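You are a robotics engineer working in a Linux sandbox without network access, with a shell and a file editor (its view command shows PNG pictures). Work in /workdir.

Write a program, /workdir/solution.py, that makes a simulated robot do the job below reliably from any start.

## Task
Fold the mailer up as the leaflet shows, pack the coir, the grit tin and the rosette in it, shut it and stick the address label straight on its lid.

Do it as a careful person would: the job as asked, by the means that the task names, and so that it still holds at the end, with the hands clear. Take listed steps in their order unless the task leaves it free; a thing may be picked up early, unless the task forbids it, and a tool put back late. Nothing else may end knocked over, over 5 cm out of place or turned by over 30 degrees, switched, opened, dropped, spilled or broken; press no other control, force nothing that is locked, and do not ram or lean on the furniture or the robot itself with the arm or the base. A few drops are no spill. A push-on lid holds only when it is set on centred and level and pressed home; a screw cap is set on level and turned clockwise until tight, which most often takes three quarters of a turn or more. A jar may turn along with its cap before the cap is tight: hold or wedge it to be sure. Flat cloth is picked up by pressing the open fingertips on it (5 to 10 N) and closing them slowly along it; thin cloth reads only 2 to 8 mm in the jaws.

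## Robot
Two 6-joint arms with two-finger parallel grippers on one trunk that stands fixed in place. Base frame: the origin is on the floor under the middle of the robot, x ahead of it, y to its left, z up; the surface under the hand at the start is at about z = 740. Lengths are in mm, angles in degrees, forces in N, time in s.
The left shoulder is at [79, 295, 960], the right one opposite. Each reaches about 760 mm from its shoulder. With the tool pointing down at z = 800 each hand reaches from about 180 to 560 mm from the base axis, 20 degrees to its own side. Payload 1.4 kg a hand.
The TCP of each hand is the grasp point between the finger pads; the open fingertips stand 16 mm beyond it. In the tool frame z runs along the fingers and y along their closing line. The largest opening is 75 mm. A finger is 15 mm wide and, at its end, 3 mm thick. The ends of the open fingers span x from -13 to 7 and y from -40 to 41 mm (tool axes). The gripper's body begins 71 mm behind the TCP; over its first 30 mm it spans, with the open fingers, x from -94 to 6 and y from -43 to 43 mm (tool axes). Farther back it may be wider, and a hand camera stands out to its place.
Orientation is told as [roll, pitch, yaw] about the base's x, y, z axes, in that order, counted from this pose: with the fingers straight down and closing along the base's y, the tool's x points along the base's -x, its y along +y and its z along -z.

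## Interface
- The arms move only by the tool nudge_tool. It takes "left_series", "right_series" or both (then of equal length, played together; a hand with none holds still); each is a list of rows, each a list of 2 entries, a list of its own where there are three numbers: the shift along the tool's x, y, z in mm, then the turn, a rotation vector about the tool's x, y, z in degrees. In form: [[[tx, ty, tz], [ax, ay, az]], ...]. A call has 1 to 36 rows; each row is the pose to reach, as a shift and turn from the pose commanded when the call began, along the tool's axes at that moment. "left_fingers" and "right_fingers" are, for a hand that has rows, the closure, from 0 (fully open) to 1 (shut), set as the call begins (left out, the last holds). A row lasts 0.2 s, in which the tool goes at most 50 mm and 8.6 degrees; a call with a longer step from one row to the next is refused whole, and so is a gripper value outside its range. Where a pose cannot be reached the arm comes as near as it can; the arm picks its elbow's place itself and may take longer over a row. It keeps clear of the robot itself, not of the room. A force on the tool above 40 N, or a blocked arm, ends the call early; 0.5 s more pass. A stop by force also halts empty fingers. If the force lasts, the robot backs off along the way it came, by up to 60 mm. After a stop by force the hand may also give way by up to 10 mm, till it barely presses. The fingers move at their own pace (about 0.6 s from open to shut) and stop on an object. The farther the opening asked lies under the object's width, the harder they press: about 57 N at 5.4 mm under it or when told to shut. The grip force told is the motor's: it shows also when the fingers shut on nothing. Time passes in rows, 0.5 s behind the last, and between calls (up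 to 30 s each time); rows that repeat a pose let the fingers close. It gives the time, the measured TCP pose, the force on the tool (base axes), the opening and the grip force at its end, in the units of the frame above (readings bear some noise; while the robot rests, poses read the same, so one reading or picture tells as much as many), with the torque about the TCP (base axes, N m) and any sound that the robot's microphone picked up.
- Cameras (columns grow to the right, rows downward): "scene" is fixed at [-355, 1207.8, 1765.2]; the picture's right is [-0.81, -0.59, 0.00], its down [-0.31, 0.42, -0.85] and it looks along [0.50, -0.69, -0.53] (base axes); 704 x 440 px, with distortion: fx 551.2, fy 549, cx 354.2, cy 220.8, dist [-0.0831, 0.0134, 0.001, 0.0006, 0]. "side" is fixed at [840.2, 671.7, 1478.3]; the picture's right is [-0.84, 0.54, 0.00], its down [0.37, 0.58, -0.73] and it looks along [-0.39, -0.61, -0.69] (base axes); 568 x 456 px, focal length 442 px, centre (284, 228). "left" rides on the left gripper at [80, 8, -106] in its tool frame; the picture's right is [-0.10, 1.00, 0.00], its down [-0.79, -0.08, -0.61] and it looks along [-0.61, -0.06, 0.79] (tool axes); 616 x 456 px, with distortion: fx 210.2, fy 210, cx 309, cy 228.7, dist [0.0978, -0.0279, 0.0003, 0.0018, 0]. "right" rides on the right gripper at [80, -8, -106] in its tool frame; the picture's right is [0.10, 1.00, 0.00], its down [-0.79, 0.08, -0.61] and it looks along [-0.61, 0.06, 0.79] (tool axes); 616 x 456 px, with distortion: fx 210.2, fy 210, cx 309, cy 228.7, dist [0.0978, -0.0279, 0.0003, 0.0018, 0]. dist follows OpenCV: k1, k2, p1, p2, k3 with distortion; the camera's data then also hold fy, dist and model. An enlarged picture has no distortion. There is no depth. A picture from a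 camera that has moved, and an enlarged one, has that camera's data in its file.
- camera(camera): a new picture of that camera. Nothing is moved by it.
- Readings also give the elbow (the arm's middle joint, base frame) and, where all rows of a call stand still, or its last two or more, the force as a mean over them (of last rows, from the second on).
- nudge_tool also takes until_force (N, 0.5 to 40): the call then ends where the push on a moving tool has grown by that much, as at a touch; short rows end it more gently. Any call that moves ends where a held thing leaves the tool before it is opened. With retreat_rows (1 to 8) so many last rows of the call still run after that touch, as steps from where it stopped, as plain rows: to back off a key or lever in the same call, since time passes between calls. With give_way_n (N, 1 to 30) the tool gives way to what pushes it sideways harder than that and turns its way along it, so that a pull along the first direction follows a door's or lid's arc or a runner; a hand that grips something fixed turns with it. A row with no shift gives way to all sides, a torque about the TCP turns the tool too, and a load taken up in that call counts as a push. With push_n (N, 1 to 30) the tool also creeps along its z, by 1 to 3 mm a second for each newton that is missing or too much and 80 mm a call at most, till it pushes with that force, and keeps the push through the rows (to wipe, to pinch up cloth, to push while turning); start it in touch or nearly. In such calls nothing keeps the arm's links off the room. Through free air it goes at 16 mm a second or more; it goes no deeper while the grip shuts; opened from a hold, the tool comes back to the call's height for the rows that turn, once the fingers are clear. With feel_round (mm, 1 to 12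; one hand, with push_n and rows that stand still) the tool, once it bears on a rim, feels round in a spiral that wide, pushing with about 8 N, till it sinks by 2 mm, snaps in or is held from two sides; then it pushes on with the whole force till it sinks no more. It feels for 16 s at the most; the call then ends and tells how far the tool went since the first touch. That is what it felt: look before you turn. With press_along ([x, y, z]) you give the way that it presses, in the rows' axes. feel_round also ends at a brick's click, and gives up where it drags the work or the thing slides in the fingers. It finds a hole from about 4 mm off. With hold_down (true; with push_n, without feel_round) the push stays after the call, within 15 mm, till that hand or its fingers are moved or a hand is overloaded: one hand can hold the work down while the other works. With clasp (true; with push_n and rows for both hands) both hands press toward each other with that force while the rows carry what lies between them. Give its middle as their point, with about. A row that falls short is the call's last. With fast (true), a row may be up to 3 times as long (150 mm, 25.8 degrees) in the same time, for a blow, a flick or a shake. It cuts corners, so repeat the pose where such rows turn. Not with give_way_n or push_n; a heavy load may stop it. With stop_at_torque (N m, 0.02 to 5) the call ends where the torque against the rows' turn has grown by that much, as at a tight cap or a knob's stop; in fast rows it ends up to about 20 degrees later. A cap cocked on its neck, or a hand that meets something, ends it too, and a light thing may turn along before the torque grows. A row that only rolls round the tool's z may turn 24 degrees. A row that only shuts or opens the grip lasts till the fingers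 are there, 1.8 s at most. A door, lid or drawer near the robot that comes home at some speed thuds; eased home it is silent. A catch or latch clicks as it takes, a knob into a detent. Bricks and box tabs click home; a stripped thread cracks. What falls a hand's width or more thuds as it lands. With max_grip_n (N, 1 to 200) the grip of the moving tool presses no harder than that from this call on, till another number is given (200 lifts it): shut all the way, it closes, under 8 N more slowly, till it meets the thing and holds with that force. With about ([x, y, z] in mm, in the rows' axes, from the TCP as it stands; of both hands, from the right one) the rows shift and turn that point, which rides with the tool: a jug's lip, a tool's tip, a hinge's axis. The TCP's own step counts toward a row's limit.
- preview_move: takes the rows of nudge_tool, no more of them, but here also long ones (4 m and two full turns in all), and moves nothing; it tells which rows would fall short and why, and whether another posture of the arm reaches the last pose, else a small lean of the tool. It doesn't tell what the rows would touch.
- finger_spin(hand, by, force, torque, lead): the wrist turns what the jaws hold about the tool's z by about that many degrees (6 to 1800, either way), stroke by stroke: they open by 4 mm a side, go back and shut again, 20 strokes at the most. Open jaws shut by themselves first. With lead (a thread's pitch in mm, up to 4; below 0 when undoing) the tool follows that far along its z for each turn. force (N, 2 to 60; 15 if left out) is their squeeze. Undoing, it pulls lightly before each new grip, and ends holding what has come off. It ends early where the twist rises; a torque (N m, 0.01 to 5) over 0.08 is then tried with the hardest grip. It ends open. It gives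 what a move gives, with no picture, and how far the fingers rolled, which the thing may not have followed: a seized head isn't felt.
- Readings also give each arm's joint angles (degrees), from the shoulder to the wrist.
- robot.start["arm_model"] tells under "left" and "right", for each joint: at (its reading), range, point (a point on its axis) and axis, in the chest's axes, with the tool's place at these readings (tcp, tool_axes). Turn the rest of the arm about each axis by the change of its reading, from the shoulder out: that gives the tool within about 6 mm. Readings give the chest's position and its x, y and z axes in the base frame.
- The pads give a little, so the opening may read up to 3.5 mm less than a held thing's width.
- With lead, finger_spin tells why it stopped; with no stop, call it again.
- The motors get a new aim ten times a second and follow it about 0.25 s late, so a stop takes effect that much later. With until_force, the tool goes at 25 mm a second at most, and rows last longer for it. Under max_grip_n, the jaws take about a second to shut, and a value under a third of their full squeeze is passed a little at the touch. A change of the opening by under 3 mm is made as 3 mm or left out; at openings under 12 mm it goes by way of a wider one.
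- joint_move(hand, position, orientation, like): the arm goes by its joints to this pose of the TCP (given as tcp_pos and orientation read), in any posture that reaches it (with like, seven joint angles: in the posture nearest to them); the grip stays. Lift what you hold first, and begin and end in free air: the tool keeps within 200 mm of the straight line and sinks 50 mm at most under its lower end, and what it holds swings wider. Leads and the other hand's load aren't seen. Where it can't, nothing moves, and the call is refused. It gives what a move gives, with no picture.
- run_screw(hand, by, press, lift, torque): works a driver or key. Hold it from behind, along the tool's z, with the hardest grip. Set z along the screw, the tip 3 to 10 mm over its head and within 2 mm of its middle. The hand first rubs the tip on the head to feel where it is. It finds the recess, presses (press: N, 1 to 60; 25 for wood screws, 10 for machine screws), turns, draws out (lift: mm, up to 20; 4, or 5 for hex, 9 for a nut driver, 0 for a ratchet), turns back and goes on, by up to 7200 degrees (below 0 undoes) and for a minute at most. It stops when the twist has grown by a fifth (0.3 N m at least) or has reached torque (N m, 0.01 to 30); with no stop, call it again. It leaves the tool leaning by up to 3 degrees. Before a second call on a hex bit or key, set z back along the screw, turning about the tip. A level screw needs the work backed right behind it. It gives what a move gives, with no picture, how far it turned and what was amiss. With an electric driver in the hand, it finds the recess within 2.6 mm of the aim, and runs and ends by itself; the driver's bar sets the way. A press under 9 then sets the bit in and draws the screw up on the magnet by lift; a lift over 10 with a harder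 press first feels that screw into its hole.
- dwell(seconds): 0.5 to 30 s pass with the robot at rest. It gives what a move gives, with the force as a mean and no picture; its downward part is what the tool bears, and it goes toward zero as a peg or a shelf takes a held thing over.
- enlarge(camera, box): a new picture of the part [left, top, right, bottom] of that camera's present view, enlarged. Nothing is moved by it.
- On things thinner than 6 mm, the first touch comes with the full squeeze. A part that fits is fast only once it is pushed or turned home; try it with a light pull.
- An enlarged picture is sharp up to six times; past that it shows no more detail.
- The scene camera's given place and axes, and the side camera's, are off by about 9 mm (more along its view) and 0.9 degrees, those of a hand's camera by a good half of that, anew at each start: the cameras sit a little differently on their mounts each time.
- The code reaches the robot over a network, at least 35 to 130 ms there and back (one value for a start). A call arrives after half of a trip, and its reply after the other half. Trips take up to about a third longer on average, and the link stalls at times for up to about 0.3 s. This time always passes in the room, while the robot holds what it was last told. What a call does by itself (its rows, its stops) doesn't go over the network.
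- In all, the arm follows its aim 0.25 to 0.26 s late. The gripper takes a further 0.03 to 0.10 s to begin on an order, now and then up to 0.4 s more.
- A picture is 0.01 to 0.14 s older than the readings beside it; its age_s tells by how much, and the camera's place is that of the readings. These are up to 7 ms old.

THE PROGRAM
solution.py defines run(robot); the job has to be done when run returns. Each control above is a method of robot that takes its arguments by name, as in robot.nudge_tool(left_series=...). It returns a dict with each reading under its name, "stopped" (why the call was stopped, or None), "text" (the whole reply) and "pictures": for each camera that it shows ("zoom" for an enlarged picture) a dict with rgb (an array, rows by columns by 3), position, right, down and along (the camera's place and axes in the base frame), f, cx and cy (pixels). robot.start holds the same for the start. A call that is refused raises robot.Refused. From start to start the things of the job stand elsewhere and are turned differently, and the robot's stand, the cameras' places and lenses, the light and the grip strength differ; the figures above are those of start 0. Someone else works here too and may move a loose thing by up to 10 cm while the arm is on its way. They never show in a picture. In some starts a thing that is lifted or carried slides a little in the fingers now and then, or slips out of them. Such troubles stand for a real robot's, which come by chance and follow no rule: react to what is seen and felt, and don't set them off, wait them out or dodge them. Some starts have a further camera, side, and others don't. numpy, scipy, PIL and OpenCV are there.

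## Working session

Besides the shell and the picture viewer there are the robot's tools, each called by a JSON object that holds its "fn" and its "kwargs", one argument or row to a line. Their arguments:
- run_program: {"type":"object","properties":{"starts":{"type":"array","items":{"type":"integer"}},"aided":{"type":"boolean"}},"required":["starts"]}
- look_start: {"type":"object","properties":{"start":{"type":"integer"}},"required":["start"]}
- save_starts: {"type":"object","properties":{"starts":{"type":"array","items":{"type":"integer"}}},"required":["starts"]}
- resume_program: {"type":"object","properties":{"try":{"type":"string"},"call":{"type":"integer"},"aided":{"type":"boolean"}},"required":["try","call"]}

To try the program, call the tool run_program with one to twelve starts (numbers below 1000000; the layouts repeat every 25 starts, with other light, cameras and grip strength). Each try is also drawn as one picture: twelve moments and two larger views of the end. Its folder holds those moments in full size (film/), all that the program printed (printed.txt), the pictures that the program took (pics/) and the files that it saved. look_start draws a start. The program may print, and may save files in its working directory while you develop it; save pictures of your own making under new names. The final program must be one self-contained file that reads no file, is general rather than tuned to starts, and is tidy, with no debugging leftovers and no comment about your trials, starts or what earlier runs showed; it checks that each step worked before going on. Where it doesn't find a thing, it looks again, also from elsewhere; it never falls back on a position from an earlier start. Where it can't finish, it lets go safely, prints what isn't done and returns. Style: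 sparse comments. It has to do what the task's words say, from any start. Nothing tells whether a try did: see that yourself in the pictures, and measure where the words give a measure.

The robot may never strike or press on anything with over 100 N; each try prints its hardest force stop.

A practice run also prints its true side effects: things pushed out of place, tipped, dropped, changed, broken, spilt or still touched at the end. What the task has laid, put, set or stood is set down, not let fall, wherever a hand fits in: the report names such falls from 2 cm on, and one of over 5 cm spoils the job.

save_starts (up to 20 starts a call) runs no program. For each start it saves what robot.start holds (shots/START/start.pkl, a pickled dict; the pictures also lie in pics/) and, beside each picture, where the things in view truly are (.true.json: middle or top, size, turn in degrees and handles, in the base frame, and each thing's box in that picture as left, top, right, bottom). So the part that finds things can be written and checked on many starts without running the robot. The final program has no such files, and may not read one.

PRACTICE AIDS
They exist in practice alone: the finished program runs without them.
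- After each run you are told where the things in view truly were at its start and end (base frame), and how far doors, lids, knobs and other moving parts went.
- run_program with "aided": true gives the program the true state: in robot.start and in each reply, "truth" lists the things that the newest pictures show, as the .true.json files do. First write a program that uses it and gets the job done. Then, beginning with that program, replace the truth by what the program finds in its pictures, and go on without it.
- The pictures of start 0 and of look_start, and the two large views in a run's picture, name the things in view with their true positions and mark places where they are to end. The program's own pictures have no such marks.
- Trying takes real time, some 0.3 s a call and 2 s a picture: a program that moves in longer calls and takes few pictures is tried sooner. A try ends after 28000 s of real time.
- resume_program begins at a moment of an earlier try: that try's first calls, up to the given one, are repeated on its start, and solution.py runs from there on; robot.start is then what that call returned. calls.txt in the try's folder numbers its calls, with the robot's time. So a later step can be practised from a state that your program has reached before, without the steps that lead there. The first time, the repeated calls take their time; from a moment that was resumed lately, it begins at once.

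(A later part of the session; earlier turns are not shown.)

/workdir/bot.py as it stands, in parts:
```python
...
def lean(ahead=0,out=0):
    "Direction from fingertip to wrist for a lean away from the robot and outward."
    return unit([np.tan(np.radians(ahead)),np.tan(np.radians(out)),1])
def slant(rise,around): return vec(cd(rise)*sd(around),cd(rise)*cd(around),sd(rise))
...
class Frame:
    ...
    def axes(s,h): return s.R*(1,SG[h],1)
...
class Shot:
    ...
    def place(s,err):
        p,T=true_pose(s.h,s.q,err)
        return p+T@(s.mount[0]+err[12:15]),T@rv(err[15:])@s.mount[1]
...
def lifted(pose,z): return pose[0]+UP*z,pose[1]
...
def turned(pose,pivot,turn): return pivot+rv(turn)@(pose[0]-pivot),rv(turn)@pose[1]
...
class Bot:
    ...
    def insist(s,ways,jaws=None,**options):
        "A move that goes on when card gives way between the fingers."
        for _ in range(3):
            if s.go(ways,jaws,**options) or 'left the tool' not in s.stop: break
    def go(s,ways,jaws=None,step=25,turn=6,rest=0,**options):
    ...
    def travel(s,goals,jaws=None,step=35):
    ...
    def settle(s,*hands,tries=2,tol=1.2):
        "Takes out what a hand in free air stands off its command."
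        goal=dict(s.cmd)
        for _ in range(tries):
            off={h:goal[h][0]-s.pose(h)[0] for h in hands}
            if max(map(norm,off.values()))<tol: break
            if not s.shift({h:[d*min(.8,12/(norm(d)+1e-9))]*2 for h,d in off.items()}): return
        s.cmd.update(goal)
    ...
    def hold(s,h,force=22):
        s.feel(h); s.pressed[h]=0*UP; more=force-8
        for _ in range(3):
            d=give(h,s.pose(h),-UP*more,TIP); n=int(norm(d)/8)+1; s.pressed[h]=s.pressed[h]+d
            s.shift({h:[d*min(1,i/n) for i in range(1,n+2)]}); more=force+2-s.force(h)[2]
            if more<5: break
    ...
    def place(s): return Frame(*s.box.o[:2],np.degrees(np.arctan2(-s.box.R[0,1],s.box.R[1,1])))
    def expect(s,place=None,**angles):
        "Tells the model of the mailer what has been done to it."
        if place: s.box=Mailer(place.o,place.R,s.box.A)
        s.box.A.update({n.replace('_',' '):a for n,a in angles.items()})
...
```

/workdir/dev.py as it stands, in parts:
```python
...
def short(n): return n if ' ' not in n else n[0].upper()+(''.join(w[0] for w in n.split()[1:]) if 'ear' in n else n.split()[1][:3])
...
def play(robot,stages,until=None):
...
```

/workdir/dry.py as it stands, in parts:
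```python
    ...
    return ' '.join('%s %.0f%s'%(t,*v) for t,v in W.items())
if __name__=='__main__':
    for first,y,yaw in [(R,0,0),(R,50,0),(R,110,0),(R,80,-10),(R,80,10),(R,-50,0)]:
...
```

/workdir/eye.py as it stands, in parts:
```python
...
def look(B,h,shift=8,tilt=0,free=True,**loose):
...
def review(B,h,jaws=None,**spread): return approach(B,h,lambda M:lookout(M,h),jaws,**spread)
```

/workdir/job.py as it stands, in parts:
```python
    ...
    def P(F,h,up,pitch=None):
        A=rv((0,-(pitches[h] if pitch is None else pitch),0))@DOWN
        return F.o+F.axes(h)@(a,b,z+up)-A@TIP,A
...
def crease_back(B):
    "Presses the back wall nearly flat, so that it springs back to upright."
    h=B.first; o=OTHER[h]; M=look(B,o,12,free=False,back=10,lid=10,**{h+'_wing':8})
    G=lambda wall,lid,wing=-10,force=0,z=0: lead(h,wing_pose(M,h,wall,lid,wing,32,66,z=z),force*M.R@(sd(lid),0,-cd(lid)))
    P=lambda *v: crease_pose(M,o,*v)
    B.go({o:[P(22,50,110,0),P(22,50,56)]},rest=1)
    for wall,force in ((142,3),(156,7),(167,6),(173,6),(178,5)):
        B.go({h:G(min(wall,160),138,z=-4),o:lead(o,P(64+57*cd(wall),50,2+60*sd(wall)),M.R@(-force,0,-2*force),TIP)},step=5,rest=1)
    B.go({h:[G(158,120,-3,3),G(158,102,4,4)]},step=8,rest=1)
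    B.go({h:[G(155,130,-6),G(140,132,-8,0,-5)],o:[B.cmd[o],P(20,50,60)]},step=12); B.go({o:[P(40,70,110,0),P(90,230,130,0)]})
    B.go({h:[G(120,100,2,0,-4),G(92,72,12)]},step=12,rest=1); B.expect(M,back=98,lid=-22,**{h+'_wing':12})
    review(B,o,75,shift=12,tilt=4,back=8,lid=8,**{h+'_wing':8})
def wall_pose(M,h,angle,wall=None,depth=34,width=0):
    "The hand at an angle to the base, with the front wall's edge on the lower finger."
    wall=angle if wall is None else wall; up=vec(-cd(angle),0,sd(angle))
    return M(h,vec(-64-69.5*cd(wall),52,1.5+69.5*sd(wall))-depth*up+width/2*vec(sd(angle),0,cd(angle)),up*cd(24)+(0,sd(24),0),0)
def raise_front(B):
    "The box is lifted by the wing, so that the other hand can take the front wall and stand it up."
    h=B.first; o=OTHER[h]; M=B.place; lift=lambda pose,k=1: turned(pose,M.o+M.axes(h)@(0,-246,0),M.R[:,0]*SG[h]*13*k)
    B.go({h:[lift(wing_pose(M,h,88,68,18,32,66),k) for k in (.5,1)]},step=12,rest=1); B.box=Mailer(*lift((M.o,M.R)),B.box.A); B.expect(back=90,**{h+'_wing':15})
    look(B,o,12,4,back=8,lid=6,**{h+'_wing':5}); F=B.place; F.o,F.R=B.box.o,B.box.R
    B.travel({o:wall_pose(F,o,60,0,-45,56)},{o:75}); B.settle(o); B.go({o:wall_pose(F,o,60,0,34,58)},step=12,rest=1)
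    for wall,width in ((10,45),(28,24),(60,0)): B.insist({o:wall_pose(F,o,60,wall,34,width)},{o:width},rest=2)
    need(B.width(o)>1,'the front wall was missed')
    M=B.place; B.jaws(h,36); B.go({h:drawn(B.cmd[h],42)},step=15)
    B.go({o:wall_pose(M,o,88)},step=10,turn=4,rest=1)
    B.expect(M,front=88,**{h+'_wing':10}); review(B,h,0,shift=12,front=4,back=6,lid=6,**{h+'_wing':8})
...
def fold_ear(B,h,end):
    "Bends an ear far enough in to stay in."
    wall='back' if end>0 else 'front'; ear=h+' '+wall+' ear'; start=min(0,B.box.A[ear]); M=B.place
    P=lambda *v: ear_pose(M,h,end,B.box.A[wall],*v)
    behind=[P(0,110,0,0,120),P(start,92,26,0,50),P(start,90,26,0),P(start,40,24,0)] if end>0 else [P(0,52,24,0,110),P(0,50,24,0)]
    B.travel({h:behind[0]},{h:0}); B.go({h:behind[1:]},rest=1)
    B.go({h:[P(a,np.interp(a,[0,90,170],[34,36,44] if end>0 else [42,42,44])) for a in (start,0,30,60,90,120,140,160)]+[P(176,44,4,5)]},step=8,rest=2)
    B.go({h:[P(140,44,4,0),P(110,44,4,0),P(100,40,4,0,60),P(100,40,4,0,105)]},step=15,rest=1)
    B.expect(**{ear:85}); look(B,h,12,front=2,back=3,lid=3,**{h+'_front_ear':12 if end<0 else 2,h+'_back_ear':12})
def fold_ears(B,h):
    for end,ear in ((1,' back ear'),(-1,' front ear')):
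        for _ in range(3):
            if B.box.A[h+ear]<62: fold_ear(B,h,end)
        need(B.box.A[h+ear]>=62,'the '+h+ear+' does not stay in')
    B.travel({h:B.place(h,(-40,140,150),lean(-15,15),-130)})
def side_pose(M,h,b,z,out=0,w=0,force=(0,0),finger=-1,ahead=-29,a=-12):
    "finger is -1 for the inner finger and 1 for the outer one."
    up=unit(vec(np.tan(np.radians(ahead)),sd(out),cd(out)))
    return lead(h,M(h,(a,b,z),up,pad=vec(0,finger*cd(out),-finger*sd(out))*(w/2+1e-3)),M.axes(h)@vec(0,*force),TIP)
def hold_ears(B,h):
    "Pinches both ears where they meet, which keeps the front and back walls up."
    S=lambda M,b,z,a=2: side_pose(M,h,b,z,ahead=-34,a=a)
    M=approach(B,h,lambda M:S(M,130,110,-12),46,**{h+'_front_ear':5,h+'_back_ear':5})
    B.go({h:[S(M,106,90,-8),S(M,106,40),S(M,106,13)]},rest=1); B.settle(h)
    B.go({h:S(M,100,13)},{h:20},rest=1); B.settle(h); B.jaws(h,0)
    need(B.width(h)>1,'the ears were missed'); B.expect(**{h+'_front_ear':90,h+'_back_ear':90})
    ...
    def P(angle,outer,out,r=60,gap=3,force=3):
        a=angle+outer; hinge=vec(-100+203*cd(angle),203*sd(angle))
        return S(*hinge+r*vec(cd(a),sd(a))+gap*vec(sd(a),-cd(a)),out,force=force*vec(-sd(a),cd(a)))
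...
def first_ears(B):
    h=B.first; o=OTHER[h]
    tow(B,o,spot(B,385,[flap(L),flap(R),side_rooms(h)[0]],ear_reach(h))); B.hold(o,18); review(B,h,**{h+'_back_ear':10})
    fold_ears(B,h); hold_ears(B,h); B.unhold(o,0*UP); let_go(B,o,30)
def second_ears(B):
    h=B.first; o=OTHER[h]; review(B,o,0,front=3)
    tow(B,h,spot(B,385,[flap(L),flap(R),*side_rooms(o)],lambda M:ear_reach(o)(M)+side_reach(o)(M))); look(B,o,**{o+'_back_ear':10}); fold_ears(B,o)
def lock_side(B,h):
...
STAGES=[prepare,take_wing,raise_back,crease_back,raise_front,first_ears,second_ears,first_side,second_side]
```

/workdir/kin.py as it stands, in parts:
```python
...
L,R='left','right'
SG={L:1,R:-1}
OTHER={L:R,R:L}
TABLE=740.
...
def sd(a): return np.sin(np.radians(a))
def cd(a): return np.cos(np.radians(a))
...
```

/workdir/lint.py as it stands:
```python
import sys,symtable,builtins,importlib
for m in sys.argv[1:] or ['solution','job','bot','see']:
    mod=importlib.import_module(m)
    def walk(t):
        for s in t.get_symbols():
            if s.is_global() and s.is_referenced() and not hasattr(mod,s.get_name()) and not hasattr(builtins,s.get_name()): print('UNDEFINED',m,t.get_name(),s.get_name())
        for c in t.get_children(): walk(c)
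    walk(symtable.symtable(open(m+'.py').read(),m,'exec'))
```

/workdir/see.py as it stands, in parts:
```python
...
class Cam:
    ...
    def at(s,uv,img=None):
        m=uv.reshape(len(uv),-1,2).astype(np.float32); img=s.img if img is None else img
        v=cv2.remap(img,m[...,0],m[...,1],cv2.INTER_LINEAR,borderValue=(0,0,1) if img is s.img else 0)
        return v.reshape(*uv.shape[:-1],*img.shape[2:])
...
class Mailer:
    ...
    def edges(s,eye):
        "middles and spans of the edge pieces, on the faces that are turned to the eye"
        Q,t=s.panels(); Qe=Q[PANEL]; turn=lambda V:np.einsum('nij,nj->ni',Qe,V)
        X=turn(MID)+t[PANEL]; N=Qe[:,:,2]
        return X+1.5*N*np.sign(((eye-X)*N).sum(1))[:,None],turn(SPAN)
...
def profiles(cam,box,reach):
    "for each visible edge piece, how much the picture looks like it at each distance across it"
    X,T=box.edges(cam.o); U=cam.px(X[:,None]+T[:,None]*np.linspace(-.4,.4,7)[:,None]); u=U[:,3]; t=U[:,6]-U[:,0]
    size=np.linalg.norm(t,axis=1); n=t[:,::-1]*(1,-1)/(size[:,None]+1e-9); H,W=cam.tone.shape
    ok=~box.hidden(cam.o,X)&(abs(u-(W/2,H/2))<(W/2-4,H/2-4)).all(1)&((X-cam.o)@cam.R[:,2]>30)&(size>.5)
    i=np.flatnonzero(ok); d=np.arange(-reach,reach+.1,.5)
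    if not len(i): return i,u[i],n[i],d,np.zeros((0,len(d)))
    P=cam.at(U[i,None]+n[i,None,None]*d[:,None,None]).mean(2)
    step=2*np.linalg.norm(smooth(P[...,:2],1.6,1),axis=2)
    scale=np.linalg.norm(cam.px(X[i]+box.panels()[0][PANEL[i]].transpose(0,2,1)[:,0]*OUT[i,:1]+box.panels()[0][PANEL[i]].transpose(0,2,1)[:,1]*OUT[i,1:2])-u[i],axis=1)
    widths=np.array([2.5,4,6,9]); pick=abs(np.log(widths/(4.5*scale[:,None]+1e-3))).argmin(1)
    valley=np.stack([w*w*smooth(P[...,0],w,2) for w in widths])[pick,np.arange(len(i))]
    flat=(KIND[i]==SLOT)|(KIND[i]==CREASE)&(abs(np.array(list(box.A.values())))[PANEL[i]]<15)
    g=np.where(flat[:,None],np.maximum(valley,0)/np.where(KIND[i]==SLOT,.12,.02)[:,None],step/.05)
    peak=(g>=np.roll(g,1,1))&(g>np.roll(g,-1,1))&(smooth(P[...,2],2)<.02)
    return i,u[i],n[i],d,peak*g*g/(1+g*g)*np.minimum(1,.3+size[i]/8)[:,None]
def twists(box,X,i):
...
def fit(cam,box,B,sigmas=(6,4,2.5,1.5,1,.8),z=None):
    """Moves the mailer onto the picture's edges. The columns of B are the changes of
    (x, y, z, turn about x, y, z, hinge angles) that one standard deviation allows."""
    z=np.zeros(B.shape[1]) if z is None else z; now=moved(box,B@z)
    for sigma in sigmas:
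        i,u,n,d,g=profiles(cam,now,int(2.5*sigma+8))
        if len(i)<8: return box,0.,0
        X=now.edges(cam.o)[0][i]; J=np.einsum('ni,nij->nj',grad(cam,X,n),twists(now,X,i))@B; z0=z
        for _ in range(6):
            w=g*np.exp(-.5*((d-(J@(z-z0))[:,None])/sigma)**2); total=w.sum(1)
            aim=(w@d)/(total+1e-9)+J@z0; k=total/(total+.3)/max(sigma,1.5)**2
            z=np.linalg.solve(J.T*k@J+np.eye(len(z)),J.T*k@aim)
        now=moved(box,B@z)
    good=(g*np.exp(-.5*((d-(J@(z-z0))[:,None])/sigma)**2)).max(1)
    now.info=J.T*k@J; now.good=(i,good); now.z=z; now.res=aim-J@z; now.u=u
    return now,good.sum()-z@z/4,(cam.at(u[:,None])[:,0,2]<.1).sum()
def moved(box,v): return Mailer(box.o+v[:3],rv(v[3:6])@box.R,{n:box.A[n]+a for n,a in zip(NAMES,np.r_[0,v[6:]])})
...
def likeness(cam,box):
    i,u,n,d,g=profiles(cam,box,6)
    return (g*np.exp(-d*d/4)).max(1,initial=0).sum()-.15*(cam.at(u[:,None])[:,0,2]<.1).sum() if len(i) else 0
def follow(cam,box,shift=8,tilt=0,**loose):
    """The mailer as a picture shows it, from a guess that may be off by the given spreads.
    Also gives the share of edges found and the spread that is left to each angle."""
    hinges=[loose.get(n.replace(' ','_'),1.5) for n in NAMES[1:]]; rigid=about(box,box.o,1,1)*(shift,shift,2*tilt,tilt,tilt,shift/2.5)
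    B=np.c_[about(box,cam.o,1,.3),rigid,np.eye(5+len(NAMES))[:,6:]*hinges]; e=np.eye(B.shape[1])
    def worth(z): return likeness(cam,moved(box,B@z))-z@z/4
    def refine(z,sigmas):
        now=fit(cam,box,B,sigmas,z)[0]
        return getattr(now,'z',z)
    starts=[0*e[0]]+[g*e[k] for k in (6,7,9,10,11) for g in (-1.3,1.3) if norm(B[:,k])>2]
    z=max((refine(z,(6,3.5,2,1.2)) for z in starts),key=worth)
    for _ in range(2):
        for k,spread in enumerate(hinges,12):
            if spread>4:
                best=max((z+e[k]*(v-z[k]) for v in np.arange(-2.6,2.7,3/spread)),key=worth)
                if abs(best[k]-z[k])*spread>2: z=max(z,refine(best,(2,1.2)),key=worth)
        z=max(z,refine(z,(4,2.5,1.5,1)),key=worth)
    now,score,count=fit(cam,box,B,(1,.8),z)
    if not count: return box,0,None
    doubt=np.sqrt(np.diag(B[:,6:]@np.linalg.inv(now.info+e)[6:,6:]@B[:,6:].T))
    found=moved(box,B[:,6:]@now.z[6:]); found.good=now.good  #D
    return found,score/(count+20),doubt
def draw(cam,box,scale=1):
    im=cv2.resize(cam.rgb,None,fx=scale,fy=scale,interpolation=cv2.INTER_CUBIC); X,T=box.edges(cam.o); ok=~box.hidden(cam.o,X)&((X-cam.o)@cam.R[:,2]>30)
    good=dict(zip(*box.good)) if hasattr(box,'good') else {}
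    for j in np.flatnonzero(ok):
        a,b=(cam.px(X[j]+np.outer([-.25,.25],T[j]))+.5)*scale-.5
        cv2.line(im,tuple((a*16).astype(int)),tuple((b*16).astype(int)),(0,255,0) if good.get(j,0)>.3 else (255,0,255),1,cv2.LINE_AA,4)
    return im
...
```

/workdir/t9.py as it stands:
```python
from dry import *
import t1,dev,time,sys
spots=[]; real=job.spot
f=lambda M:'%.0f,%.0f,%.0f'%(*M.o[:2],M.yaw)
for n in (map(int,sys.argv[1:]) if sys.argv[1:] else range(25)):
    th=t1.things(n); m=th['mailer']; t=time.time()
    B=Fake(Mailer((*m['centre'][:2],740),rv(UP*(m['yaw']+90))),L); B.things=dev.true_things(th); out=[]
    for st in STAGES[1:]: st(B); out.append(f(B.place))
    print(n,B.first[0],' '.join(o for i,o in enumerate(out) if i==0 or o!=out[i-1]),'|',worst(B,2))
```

```bash
cd /workdir; ./lg
```

```text
== raise_front /128 t=215
129 raise_front:122 go L 72 103 208 F -11 4 -4 w2 back=92 lid=-22 Lwin=17 Rinn=3 x=426 y=15 yaw=1 tilt=14
130 raise_front:123 LOOK R q0.42 err -1 -2 r-0.2 t3 back=92/92 lid=-24/-22 Lbe=-1/-42 Lwin=13/16
131 raise_front:124 trav R -137 66 81 F 1 1 4 w74.9 Rout=6
132 raise_front:124 sett R -134 64 81 F -4 3 2 w74.9
133 raise_front:124 sett R -132 65 81 F -5 3 2 w74.9
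134 raise_front:124 go R -98 54 22 F -7 8 15 w74.9 Rtop=4 !! stopped in row 8 (right hand): the force on the tool passed its limit at 47 N (the readings are from after the
135 raise_front:125 insi R -106 54 20 F 0 1 4 w44.9 front=3 x=429
136 raise_front:125 insi R -110 59 41 F 1 -2 -4 w25 front=11 lid=-27 Rout=10 x=440 y=21 tilt=17
137 raise_front:125 insi R -93 68 64 F -1 0 -3 w3.1 front=52 x=443 y=24
138 raise_front:127 jaws L 61 96 207 F 5 0 1 w35.9 lid=-24 Lwin=9 Rout=13 Rtop=1 x=440 tilt=15
139 raise_front:127 go L 60 121 241 F -10 1 -4 w35.9 back=100
140 raise_front:128 go R -75 58 46 F -4 3 8 w3.1 front=81 back=91 Rout=1 x=453 y=30 tilt=0
141 approach:63 trav L -88 208 173 F 6 0 0 w0
142 approach:63 trav L -86 200 171 F -1 0 1 w0
143 raise_front:129 LOOK L q0.41 err -2 -2 r-0.7 t0 front=68/81 back=91/91 lid=-24/-23 Lwin=12/8? Rbe=-2/-42
144 approach:63 trav L -52 216 172 F -8 -1 -1 w0
145 raise_front:129 LOOK L q0.41 err -1 1 r-0.4 t0 front=72/81 back=91/91 lid=-23/-23? Lwin=16/8 Rbe=-2/-42
== first_ears /145 t=243
146 tow:132 go R -80 56 45 F 5 0 7 w3.5 front=78 x=401 y=38 yaw=-1
147 first_ears:202 hold R -80 56 44 F 2 2 11 w3.1
148 first_ears:202 hold R -81 58 43 F 2 -1 15 w3.1
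149 first_ears:202 hold R -83 59 41 F 1 0 17 w3.1 front=75
150 approach:63 trav L -73 219 171 F 6 0 1 w0
151 first_ears:202 LOOK L q0.42 err -3 3 r0.2 t0 Lbe=-1/-42? Rbe=-2/-42
152 fold_ear:145 trav L 66 220 122 F -8 -3 1 w0
153 fold_ear:145 go L 88 149 35 F 9 2 -4 w0
154 fold_ear:146 go L 65 68 40 F -8 1 3 w0 back=80
155 fold_ear:147 go L 26 108 103 F 1 -1 -4 w0 back=83
156 fold_ear:148 LOOK L q0.35 err -1 1 r-0.1 t0 Lbe=97/-42 Lwin=16/8
157 fold_ear:145 trav L -117 159 109 F 4 -1 -1 w0
158 fold_ear:145 go L -98 160 37 F -1 -1 3 w0
159 fold_ear:146 go L -65 66 32 F 8 2 -2 w0 Lfe=172
160 fold_ear:147 go L -54 104 101 F 1 0 -4 w0 Lfe=92
161 fold_ear:148 LOOK L q0.41 err -3 0 r-0.3 t0 Lfe=92/92 Lbe=96/-42? Lwin=16/8
162 fold_ears:154 trav L -42 141 149 F 3 -1 -2 w0
163 approach:63 trav L -15 133 110 F -1 1 2 w45.6
164 hold_ears:162 LOOK L q0.41 err 0 1 r0.3 t0 Lfe=92/92 Lbe=98/-42 Lwin=16/8
165 hold_ears:163 go L 3 113 12 F -1 0 4 w45.6
166 hold_ears:163 sett L 3 107 14 F -4 2 1 w45.6
167 hold_ears:163 sett L 3 107 14 F 1 0 0 w45.6
168 hold_ears:164 go L 1 101 12 F -2 4 2 w19.9
169 hold_ears:164 jaws L 2 100 13 F -4 4 2 w1.2 Lfe=90
170 first_ears:203 unho R -79 57 45 F -2 3 4 w2.7 front=79 x=395 y=42
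171 let_go:167 jaws R -89 68 38 F -2 2 2 w30 Lfe=88 y=37
172 let_go:167 go R -87 74 142 F 0 0 -3 w29.6 yaw=-4
== second_ears /172 t=298
172 297.9 s nudge_tool
```

```bash
cd /workdir; cat > t10.py <<'E'
"redo saved looks: python3 t10.py run n [k=v ...]"
import sys,glob,pickle
from dev import *
def load(run,n):
    h,rgb,o,Q,f,c,dist,box,shift,tilt,loose,true,fresh=pickle.load(open(glob.glob('runs/%s_*/looks/%03d.pkl'%(run,int(n)))[0],'rb'))
    cam=Cam(dict(rgb=rgb,position=o,right=Q[:,0],down=Q[:,1],along=Q[:,2],f=f[0],fy=f[1],cx=c[0],cy=c[1],dist=dist))
    return cam,box,shift,tilt,loose,true,fresh
if __name__=='__main__':
    ims=[]
    for n in sys.argv[2].split(','):
        cam,box,shift,tilt,loose,true,fresh=load(sys.argv[1],n)
        for kv in sys.argv[3:]:
            k,v=kv.split('='); 
            if k[0]=='@': box.A[k[1:].replace('_',' ')]=float(v)
            else: loose[k]=float(v)
        b,q,d=follow(cam,box,shift,tilt,**loose); print(n,'q%.2f'%q,' '.join('%s=%.0f/%.0f(%.1f)'%(short(m),b.A[m],true.A[m],d[6+i]) for i,m in enumerate(NAMES[1:]) if loose.get(m.replace(' ','_'),0)>1))
        X=b.edges(cam.o)[0]; u=cam.px(X); l,t=np.maximum(u.min(0)-10,0).astype(int)*2; r,bt=np.minimum(u.max(0)+10,(616,456)).astype(int)*2
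        ims.append(draw(cam,b,2)[t:bt,l:r])
    H=max(i.shape[0] for i in ims); Image.fromarray(np.hstack([np.pad(i,((0,H-len(i)),(0,0),(0,0))) for i in ims])).save('v/a.png')
E
python3 t10.py 143 145,161 front=6
```

```text
145 q0.41 front=72/81(0.5) back=91/91(0.7) lid=-24/-23(1.2) Lwin=16/8(3.2)
161 q0.41 front=74/75(0.5) back=83/83(0.6) lid=-25/-23(1.5) Lfe=92/92(0.9) Lbe=96/-42(1.0)
```

View /workdir/v/a.png

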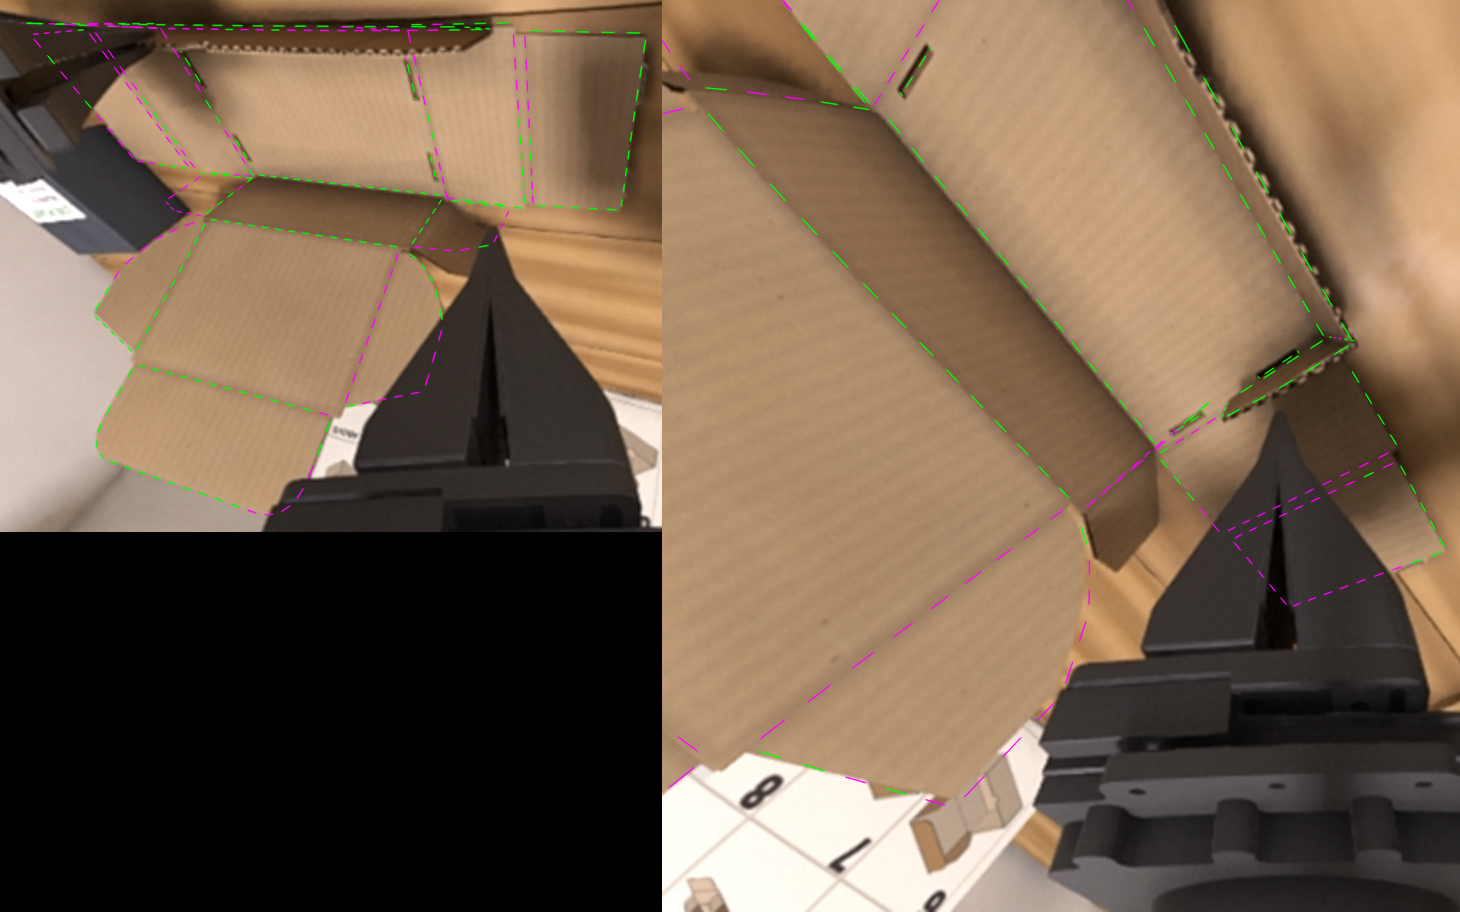

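```bash
cd /workdir; cat t7.py | head -30; python3 t7.py 2>&1 | tail -22 | cut -c1-200 > /tmp/before.txt; python3 - <<'E'
s=open('see.py').read()
s=s.replace("    return i,u[i],n[i],d,peak*g*g/(1+g*g)*np.minimum(1,.3+size[i]/8)[:,None]","""    apart=u[i,None]-u[i]; across=abs((apart*n[i]).sum(2)); along=abs((apart*t[i]).sum(2))/size[i]
    piled=((across<2.5)&(along<.3*(size[i]+size[i,None]))&(abs(n[i]@n[i].T)>.9)).sum(1)
    return i,u[i],n[i],d,peak*g*g/(1+g*g)*(np.minimum(1,.3+size[i]/8)/piled)[:,None]""")
open('see.py','w').write(s)
E
python3 t7.py 2>&1 | tail -22 | cut -c1-200 > /tmp/after.txt; cat /tmp/before.txt; echo; cat /tmp/after.txt; python3 t10.py 143 143,145,156,161 front=6 left_back_ear=45 @front=88
```

```text
import pickle,glob,time,sys
from see import *
import dev
p=pickle.load(open('shots/15/start.pkl','rb')); rng=np.random.default_rng(1)
for f in sorted(glob.glob('keep/*.pkl'))[3:]:
    h,rgb,o,Q,box,fresh=pickle.load(open(f,'rb'))
    cam=Cam(dict(p['pictures'][h],rgb=rgb)); cam.o,cam.R=o,Q
    loose={h+'_'+n:15 for n in ('outer','inner','top') if 'raised' in f or 'seated' in f}|{h+'_'+n:12 for n in ('front_ear','back_ear') if 'e.pkl' in f}|dict(back=4,front=4,lid=6)
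    tilt=4 if 'tilted' in f else 0
    for k in range(3):
        v=np.zeros(5+len(NAMES)); v[:2]=rng.normal(size=2)*8; v[5]=rng.normal()*3; v[3]=rng.normal()*tilt
        for n,sg in loose.items(): v[5+NAMES.index(n.replace('_',' '))]=rng.normal()*sg
        t=time.time(); got,q,doubt=follow(cam,moved(box,v),8,tilt,**loose)
        print(f[5:-4].ljust(15),'%.1fs q%.2f'%(time.time()-t,q),(box.R.T@(got.o-box.o)).round(),logR(box.R.T@got.R).round(1),'sd',doubt[[0,1,5]].round(1),' '.join('%s%+.0f(%.0f)'%(n.split('_',1)[-1][:7],got.A[n.replace('_',' ')]-box.A[n.replace('_',' ')],doubt[5+NAMES.index(n.replace('_',' '))]) for n in loose))
110371_raised   1.5s q0.47 [-1.  0.  0.] [0.  0.  0.1] sd [2.  1.4 0.3] outer-0(1) inner-7(7) top+8(6) back+0(1) front-1(2) lid-1(1)
112401_seated   1.5s q0.36 [ 3. -6.  0.] [ 0.   0.  -0.3] sd [1.3 1.2 0.3] outer-6(0) inner-16(9) top+23(9) back+1(1) front-4(0) lid-0(1)
112401_seated   1.5s q0.36 [ 3. -5.  0.] [ 0.   0.  -0.3] sd [1.3 1.2 0.3] outer-7(0) inner+14(10) top-7(11) back+0(1) front+1(0) lid+0(1)
112401_seated   1.5s q0.42 [ 3. -3.  0.] [ 0.   0.  -0.5] sd [1.3 1.2 0.3] outer+2(0) inner+16(9) top-9(9) back-1(1) front+1(0) lid+1(1)
112410_letgo    0.7s q0.43 [ 0. -1.  0.] [0.  0.  0.2] sd [1.3 1.3 0.3] back-0(1) front+1(1) lid+0(1)
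112410_letgo    0.7s q0.42 [ 0. -1.  0.] [ 0.   0.  -0.1] sd [1.4 1.3 0.3] back-0(1) front+1(1) lid+0(1)
112410_letgo    0.7s q0.42 [ 0. -1.  0.] [0.  0.  0.2] sd [1.3 1.3 0.3] back+1(1) front+1(1) lid-2(1)
112415_tilted   0.8s q0.49 [-2. -0. -0.] [ 0.   0.3 -0.7] sd [2.1 1.8 0.3] back-1(1) front+0(1) lid+1(1)
112415_tilted   0.8s q0.49 [-3. -0. -1.] [ 0.   0.2 -0.5] sd [2.1 1.7 0.3] back-1(1) front+0(1) lid-0(1)
112415_tilted   0.8s q0.49 [-0.  1. -1.] [ 0.1 -0.1 -0.2] sd [2.1 1.8 0.3] back-0(1) front-1(1) lid-0(1)
112432_raised   1.5s q0.51 [-0. -2.  0.] [ 0.  0. -0.] sd [2.  1.5 0.3] outer-2(1) inner+4(10) top-1(11) back-0(1) front-1(2) lid-0(1)
112432_raised   1.5s q0.53 [-2. -2.  0.] [ 0.   0.  -0.1] sd [2.  1.4 0.3] outer-3(1) inner+1(10) top+2(11) back-0(1) front-0(2) lid-0(1)
112432_raised   1.6s q0.48 [-2. -2.  0.] [ 0.   0.  -0.1] sd [2.  1.5 0.3] outer+13(1) inner-8(7) top-35(7) back-0(1) front+1(2) lid-1(1)
112469_seated   1.4s q0.40 [ 1. -1.  0.] [0.  0.  0.1] sd [1.2 1.2 0.3] outer+1(1) inner+2(5) top-4(5) back+2(1) front+2(1) lid-5(1)
112469_seated   1.5s q0.41 [ 1. -1.  0.] [0.  0.  0.1] sd [1.2 1.2 0.3] outer+1(1) inner-0(5) top-1(5) back+2(1) front+2(1) lid-3(1)
112469_seated   1.4s q0.40 [-0. -1.  0.] [0. 0. 0.] sd [1.2 1.2 0.3] outer+3(1) inner-15(6) top+8(6) back+0(1) front+3(1) lid-2(1)
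113453_seated   1.4s q0.41 [ 0. -0.  0.] [ 0.   0.  -0.3] sd [1.3 1.2 0.3] outer+5(0) inner-62(4) top+67(4) back-1(1) front+1(0) lid+2(1)
113453_seated   1.3s q0.39 [-0. -1.  0.] [ 0.   0.  -0.2] sd [1.3 1.2 0.3] outer+2(0) inner-5(9) top+13(9) back-1(1) front+2(0) lid+2(1)
113453_seated   1.3s q0.39 [-0. -0.  0.] [ 0.   0.  -0.2] sd [1.3 1.2 0.3] outer+2(0) inner-4(9) top+12(9) back-0(1) front+2(0) lid-0(1)
118599_wing     0.6s q0.34 [1. 1. 0.] [0.  0.  0.1] sd [2.2 1.9 0.4] back+1(1) front-7(1) lid-1(2)
118599_wing     0.7s q0.34 [ 0. -0.  0.] [0.  0.  0.4] sd [2.3 1.9 0.4] back+1(1) front-7(1) lid-1(2)
118599_wing     0.6s q0.34 [ 1. -1.  0.] [ 0.  0. -0.] sd [2.3 2.  0.4] back+0(1) front-10(1) lid-0(3)

110371_raised   2.0s q0.41 [-1.  0.  0.] [0.  0.  0.1] sd [2.  1.4 0.3] outer-2(1) inner+5(7) top+0(7) back+0(1) front-1(2) lid-1(1)
112401_seated   2.1s q0.38 [ 3. -2.  0.] [ 0.   0.  -0.2] sd [1.3 1.2 0.3] outer-3(0) inner-21(10) top+16(9) back-1(1) front+1(0) lid-0(1)
112401_seated   2.3s q0.39 [ 3. -1.  0.] [ 0.   0.  -0.3] sd [1.3 1.2 0.3] outer-2(0) inner+9(10) top-14(10) back-0(1) front+1(0) lid-1(1)
112401_seated   2.4s q0.32 [ 3. -3.  0.] [ 0.   0.  -0.2] sd [1.3 1.2 0.3] outer+6(0) inner+7(8) top+0(8) back-2(1) front+1(0) lid+2(1)
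112410_letgo    0.9s q0.42 [ 1. -1.  0.] [0.  0.  0.3] sd [1.3 1.3 0.3] back-0(1) front+1(1) lid+1(1)
112410_letgo    0.8s q0.41 [ 1. -1.  0.] [0.  0.  0.1] sd [1.3 1.3 0.3] back-0(1) front+1(1) lid+1(1)
112410_letgo    0.7s q0.40 [ 1. -1.  0.] [0.  0.  0.3] sd [1.3 1.3 0.3] back+1(1) front+1(1) lid-1(1)
112415_tilted   0.9s q0.47 [-2. -0. -1.] [ 0.1 -0.  -0.5] sd [2.1 1.8 0.3] back-1(1) front+0(1) lid+1(1)
112415_tilted   0.9s q0.46 [-3. -0. -1.] [ 0.1  0.1 -0.5] sd [2.1 1.7 0.3] back-1(1) front+0(1) lid-0(1)
112415_tilted   1.0s q0.46 [ 0.  1. -1.] [ 0.1 -0.1 -0. ] sd [2.1 1.8 0.3] back+0(1) front-2(1) lid-1(1)
112432_raised   1.9s q0.49 [-0. -2.  0.] [ 0.  0. -0.] sd [2.  1.5 0.3] outer-2(1) inner+4(10) top-1(11) back-0(1) front-1(2) lid-0(1)
112432_raised   2.0s q0.50 [-2. -2.  0.] [ 0.   0.  -0.1] sd [2.  1.5 0.3] outer-2(1) inner+1(10) top+2(11) back-0(1) front+0(2) lid-1(1)
112432_raised   2.2s q0.43 [-1. -2.  0.] [ 0.   0.  -0.2] sd [2.  1.5 0.3] outer+13(1) inner-9(7) top-34(7) back-0(1) front+0(2) lid-1(1)
112469_seated   1.7s q0.36 [ 1. -1.  0.] [0.  0.  0.1] sd [1.2 1.2 0.3] outer+1(1) inner+2(5) top-3(5) back+3(1) front+2(1) lid-5(2)
112469_seated   1.8s q0.38 [ 1. -1.  0.] [0.  0.  0.2] sd [1.2 1.2 0.3] outer+1(1) inner-0(5) top-1(5) back+2(1) front+2(1) lid-3(2)
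112469_seated   1.6s q0.38 [ 1. -1.  0.] [0.  0.  0.3] sd [1.2 1.2 0.3] outer+2(1) inner-17(6) top+11(6) back+1(1) front+1(1) lid-0(1)
113453_seated   2.2s q0.34 [1. 0. 0.] [0. 0. 0.] sd [1.3 1.2 0.3] outer+3(0) inner-33(5) top+40(5) back-1(1) front-0(1) lid+1(1)
113453_seated   2.0s q0.37 [ 0. -1.  0.] [ 0.   0.  -0.4] sd [1.3 1.2 0.3] outer-3(0) inner-1(9) top+9(10) back-1(1) front+1(1) lid+2(1)
113453_seated   2.3s q0.33 [ 0. -0.  0.] [0.  0.  0.2] sd [1.3 1.2 0.3] outer+2(0) inner+0(9) top+7(9) back+0(1) front+2(0) lid+0(1)
118599_wing     1.0s q0.25 [0. 1. 0.] [0.  0.  0.1] sd [2.2 2.  0.5] back+1(1) front-7(1) lid-1(3)
118599_wing     1.0s q0.24 [ 0. -0.  0.] [0.  0.  0.4] sd [2.3 2.  0.5] back+0(1) front-6(1) lid-0(3)
118599_wing     0.9s q0.25 [ 1. -1.  0.] [0.  0.  0.1] sd [2.3 2.  0.5] back+0(1) front-10(1) lid-0(3)
143 q0.41 front=82/81(0.6) back=91/91(0.8) lid=-24/-23(1.3) Lbe=-41/-42(4.3) Lwin=12/8(7.2)
145 q0.42 front=83/81(0.5) back=91/91(0.7) lid=-23/-23(1.2) Lbe=-31/-42(3.3) Lwin=17/8(3.2)
156 q0.36 front=75/75(0.4) back=83/83(0.8) lid=-25/-23(1.4) Lfe=1/1(0.4) Lbe=-2/-42(2.7)
161 q0.38 front=74/75(0.5) back=83/83(0.6) lid=-25/-23(1.5) Lfe=92/92(0.9) Lbe=-0/-42(3.0)
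```

```bash
cd /workdir; python3 - <<'E'
s=open('see.py').read()
s=s.replace("if not len(i): return i,u[i],n[i],d,np.zeros((0,len(d)))","if not len(i): return i,u[i],n[i],d,np.zeros((0,len(d))),0")
s=s.replace("(np.minimum(1,.3+size[i]/8)/piled)[:,None]","(np.minimum(1,.3+size[i]/8)/piled)[:,None],((cam.at(u[i,None])[:,0,2]<.1)/piled).sum()")
s=s.replace("i,u,n,d,g=profiles(cam,now","i,u,n,d,g,count=profiles(cam,now").replace("good.sum()-z@z/4,(cam.at(u[:,None])[:,0,2]<.1).sum()","good.sum()-z@z/4,count")
s=s.replace("i,u,n,d,g=profiles(cam,box,6)","i,u,n,d,g,count=profiles(cam,box,6)").replace("-.15*(cam.at(u[:,None])[:,0,2]<.1).sum() if len(i) else 0","-.15*count")
s=s.replace("if spread>4:\n                best=max((z+e[k]*(v-z[k]) for v in np.arange(-2.6,2.7,3/spread)),key=worth)","if spread>4:\n                best=max((z+e[k]*(v-z[k]) for v in np.arange(-2.6,2.7,max(3/spread,.09))),key=worth)")
open('see.py','w').write(s)
s=open('job.py').read()
s=s.replace("lift=lambda pose,k=1: turned(pose,M.o+M.axes(h)@(0,-246,0),M.R[:,0]*SG[h]*13*k)","lift=lambda pose,k=1: lifted(turned(pose,M.o+M.axes(h)@(0,-246,0),M.R[:,0]*SG[h]*10*k),25*k)")
s=s.replace("""B.box.o,B.box.R
    B.travel({o:wall_pose(F,o,60,0,-45,56)},{o:75}); B.settle(o); B.go({o:wall_pose(F,o,60,0,34,58)},step=12,rest=1)
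    for wall,width in ((10,45),(28,24),(60,0)): B.insist({o:wall_pose(F,o,60,wall,34,width)},{o:width},rest=2)""","""B.box.o,B.box.R
    depth=min(34,((F.o+F.axes(o)@(-133.5,52,0))[2]-TABLE-14)/sd(60))
    B.travel({o:wall_pose(F,o,60,0,-45,56)},{o:75}); B.settle(o); B.go({o:wall_pose(F,o,60,0,depth,58)},step=12,rest=1)
    for wall,width in ((10,45),(28,24),(60,0)): B.insist({o:wall_pose(F,o,60,wall,34,width)},{o:width},rest=2)""")
s=s.replace("B.go({o:wall_pose(M,o,88)},step=10,turn=4,rest=1)","B.go({o:wall_pose(M,o,97)},step=10,turn=4,rest=1)")
s=s.replace("G(92,72,12)]},step=12,rest=1); B.expect(M,back=98,lid=-22,","G(100,76,12)]},step=12,rest=1); B.expect(M,back=100,lid=-22,left_back_ear=-40,right_back_ear=-40,")
s=s.replace("start=min(0,B.box.A[ear]); M=B.place","start=-46 if end>0 and B.box.A[ear]<20 else 0; M=B.place")
s=s.replace("**{h+'_front_ear':12 if end<0 else 2,h+'_back_ear':12})","**{h+'_front_ear':35 if end<0 else 2,h+'_back_ear':45 if end>0 else 5})")
s=s.replace("def side_pose(",'''def stand_walls(B,h):
    "Sets the front wall upright with the hand that holds it, and pushes the back wall upright by the wing."
    o=OTHER[h]
    for _ in range(4):
        M=review(B,h,front=5,back=5,lid=4,**{h+'_front_ear':5,h+'_back_ear':5}); A=B.box.A; more=88.5-A['front']
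        if abs(more)<2 and A['back']>86: break
        if abs(more)>=2: B.go({o:turned(B.cmd[o],M.o-64*M.R[:,0],M.R[:,1]*more)},rest=2); B.expect(front=88)
        if A['back']<=86:
            lid=A['back']+A['lid']; P=lambda a,b: M(h,(64+a+66*cd(lid),b,70+66*sd(lid)),slant(40,0),(0,0,-1))
            B.travel({h:P(40,200)}); B.go({h:[P(45,125),P(-45,125),P(10,125),P(10,200)]},step=12); B.expect(back=89)
def side_pose(''',1)
s=s.replace("    fold_ears(B,h); hold_ears(B,h);","    fold_ears(B,h); stand_walls(B,h); hold_ears(B,h);")
s=s.replace("B.hold(o,18); review(B,h,**{h+'_back_ear':10})","B.hold(o,18); review(B,h,front=5)").replace("look(B,o,**{o+'_back_ear':10}); fold_ears","review(B,o); fold_ears")
s=s.replace("    B.travel({h:B.place(h,(-40,140,150),lean(-15,15),-130)})\n","    B.travel({h:B.place(h,(-40,140,150),lean(-15,15),-130)})\n")
open('job.py','w').write(s)
E
python3 lint.py job; python3 t9.py 13 4; python3 t7.py | tail -4 | cut -c1-100; cat > solution.py <<'E'
import sys; sys.path.insert(0,'/workdir')
from dev import *
from job import *
def run(robot): play(robot,STAGES,'first_side')
E
```

```text
13 l 310,60,-0 405,40,-0 405,36,-0 385,30,-0 385,80,-4 375,40,-0 | 
4 l 310,90,-0 375,100,8 376,96,8 385,110,-8 355,140,-8 375,40,-0 | pinch_wing:67L -2J4 raise_back:100L -4J6 crease_back:108R -2far crease_back:110L -3J6 crease_back:110R -1far crease_back:111L 0J6 crease_back:112L 1J6 crease_back:112R -2J4 fold_ear:146L -19far fold_ear:147R -4J6 fold_ear:148R -4J6 fold_ear:146R -4J6
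113453_seated   2.0s q0.38 [ 0. -0.  0.] [0.  0.  0.2] sd [1.3 1.2 0.3] outer+2(0) inner+0(9) top+7(
118599_wing     1.0s q0.32 [0. 1. 0.] [0.  0.  0.1] sd [2.2 2.  0.5] back+1(1) front-7(1) lid-1(3)
118599_wing     1.0s q0.31 [ 0. -0.  0.] [0.  0.  0.4] sd [2.3 2.  0.5] back+0(1) front-6(1) lid-0(3
118599_wing     1.0s q0.32 [ 1. -1.  0.] [0.  0.  0.1] sd [2.3 2.  0.5] back+0(1) front-10(1) lid-0(
```

{"fn": "resume_program", "kwargs": {
  "try": "141_start13",
  "call": 113,
  "aided": true
}}

```text
start 13: the program ran to its end; ended at 379 s after 88 calls; force stops 1, the hardest at 40 N; side effects: parcel left front ear is still touched; parcel left back ear is still touched; picture: runs/144_start13/film.png
truly, at the start (base frame, mm): mailer middle [409.0, 68.0, 741.0], turned -92.0 degrees; coir middle [368.0, 440.0, 760.0], turned 103.0 degrees; mailer inside top [413.0, 68.0, 743.0], turned -92.0 degrees; grit tin middle [451.0, 459.0, 760.0], turned 103.0 degrees; rosette middle [533.0, 477.0, 766.0], turned 103.0 degrees; address label middle [503.0, -289.0, 815.0], turned -79.0 degrees; label feeder middle [539.0, -282.0, 777.0], turned -79.0 degrees; mailer right inner wall middle [403.0, -145.0, 741.0], turned to 0.0 degrees (shut 90.0, open 0.0); goods board middle [451.0, 459.0, 744.0], turned 103.0 degrees; mailer right wall top middle [404.0, -107.0, 741.0], turned to 0.0 degrees (shut 90.0, open 0.0); mailer right front ear middle [308.0, -58.0, 741.0], turned to -0.0 degrees (shut 90.0, open 0.0); mailer right outer wall middle [405.0, -70.0, 741.0], turned to 0.0 degrees (shut 90.0, open 0.0); mailer right back ear middle [502.0, -63.0, 741.0], turned to 0.0 degrees (shut 90.0, open 0.0); mailer left inner wall middle [415.0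, 281.0, 741.0], turned to 0.0 degrees (shut 90.0, open 0.0)
truly, at the end (base frame, mm): mailer middle [396.0, 75.0, 741.0], turned -96.0 degrees; coir middle [368.0, 440.0, 760.0], turned 103.0 degrees; mailer inside top [400.0, 75.0, 743.0], turned -96.0 degrees; grit tin middle [451.0, 459.0, 760.0], turned 103.0 degrees; rosette middle [533.0, 477.0, 766.0], turned 103.0 degrees; address label middle [503.0, -289.0, 815.0], turned -79.0 degrees; mailer left front ear middle [371.0, 179.0, 775.0], turned to 89.7 degrees (shut 90.0, open 0.0); mailer left back ear middle [441.0, 171.0, 774.0], turned to 89.5 degrees (shut 90.0, open 0.0); mailer left outer wall middle [411.0, 212.0, 742.0], turned to 0.5 degrees (shut 90.0, open 0.0); mailer left wall top middle [415.0, 250.0, 742.0], turned to 0.9 degrees (shut 90.0, open 0.0); mailer left inner wall middle [419.0, 287.0, 743.0], turned to -0.0 degrees (shut 90.0, open 0.0); mailer front wall middle [331.0, 82.0, 776.0], turned to 88.9 degrees (shut 90.0, open 0.0); mailer back wall middle [458.0, 68.0, 776.0], turned to 91.7 degrees (shut 90.0, open 0.0); mailer right lid wing middle [460.0, -50.0, 872.0], turned to -1.3 degrees (shut 90.0, open 0.0); mailer left lid wing middle [482.0, 184.0, 873.0], turned to 8.0 degrees (shut 90.0, open 0.0); mailer right front ear middle [349.0, -20.0, 775.0], turned to 90.5 degrees (shut 90.0, open 0.0)
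truly, parts that move: mailer right inner wall turns from 90 (shut) to 0 (open) degrees: 0 at the start, -0.5 to 1.1 on the way, 0.9 at the end; mailer right wall top turns from 90 (shut) to 0 (open) degrees: 0 at the start, -0.7 to 3.1 on the way, 0.8 at the end; mailer right front ear turns from 90 (shut) to 0 (open) degrees: -0 at the start, -0 to 172 on the way, 90.5 at the end; mailer right outer wall turns from 90 (shut) to 0 (open) degrees: 0 at the start, 0 to 10.9 on the way, 0.3 at the end; mailer right back ear turns from 90 (shut) to 0 (open) degrees: 0 at the start, -78.7 to 172 on the way, 79.8 at the end; mailer left inner wall turns from 90 (shut) to 0 (open) degrees: 0 at the start, 0 to 0 on the way, -0 at the end; mailer left front ear turns from 90 (shut) to 0 (open) degrees: -0 at the start, -0 to 172 on the way, 89.7 at the end; mailer left outer wall turns from 90 (shut) to 0 (open) degrees: 0 at the start, -0.3 to 1.5 on the way, 0.5 at the end
```

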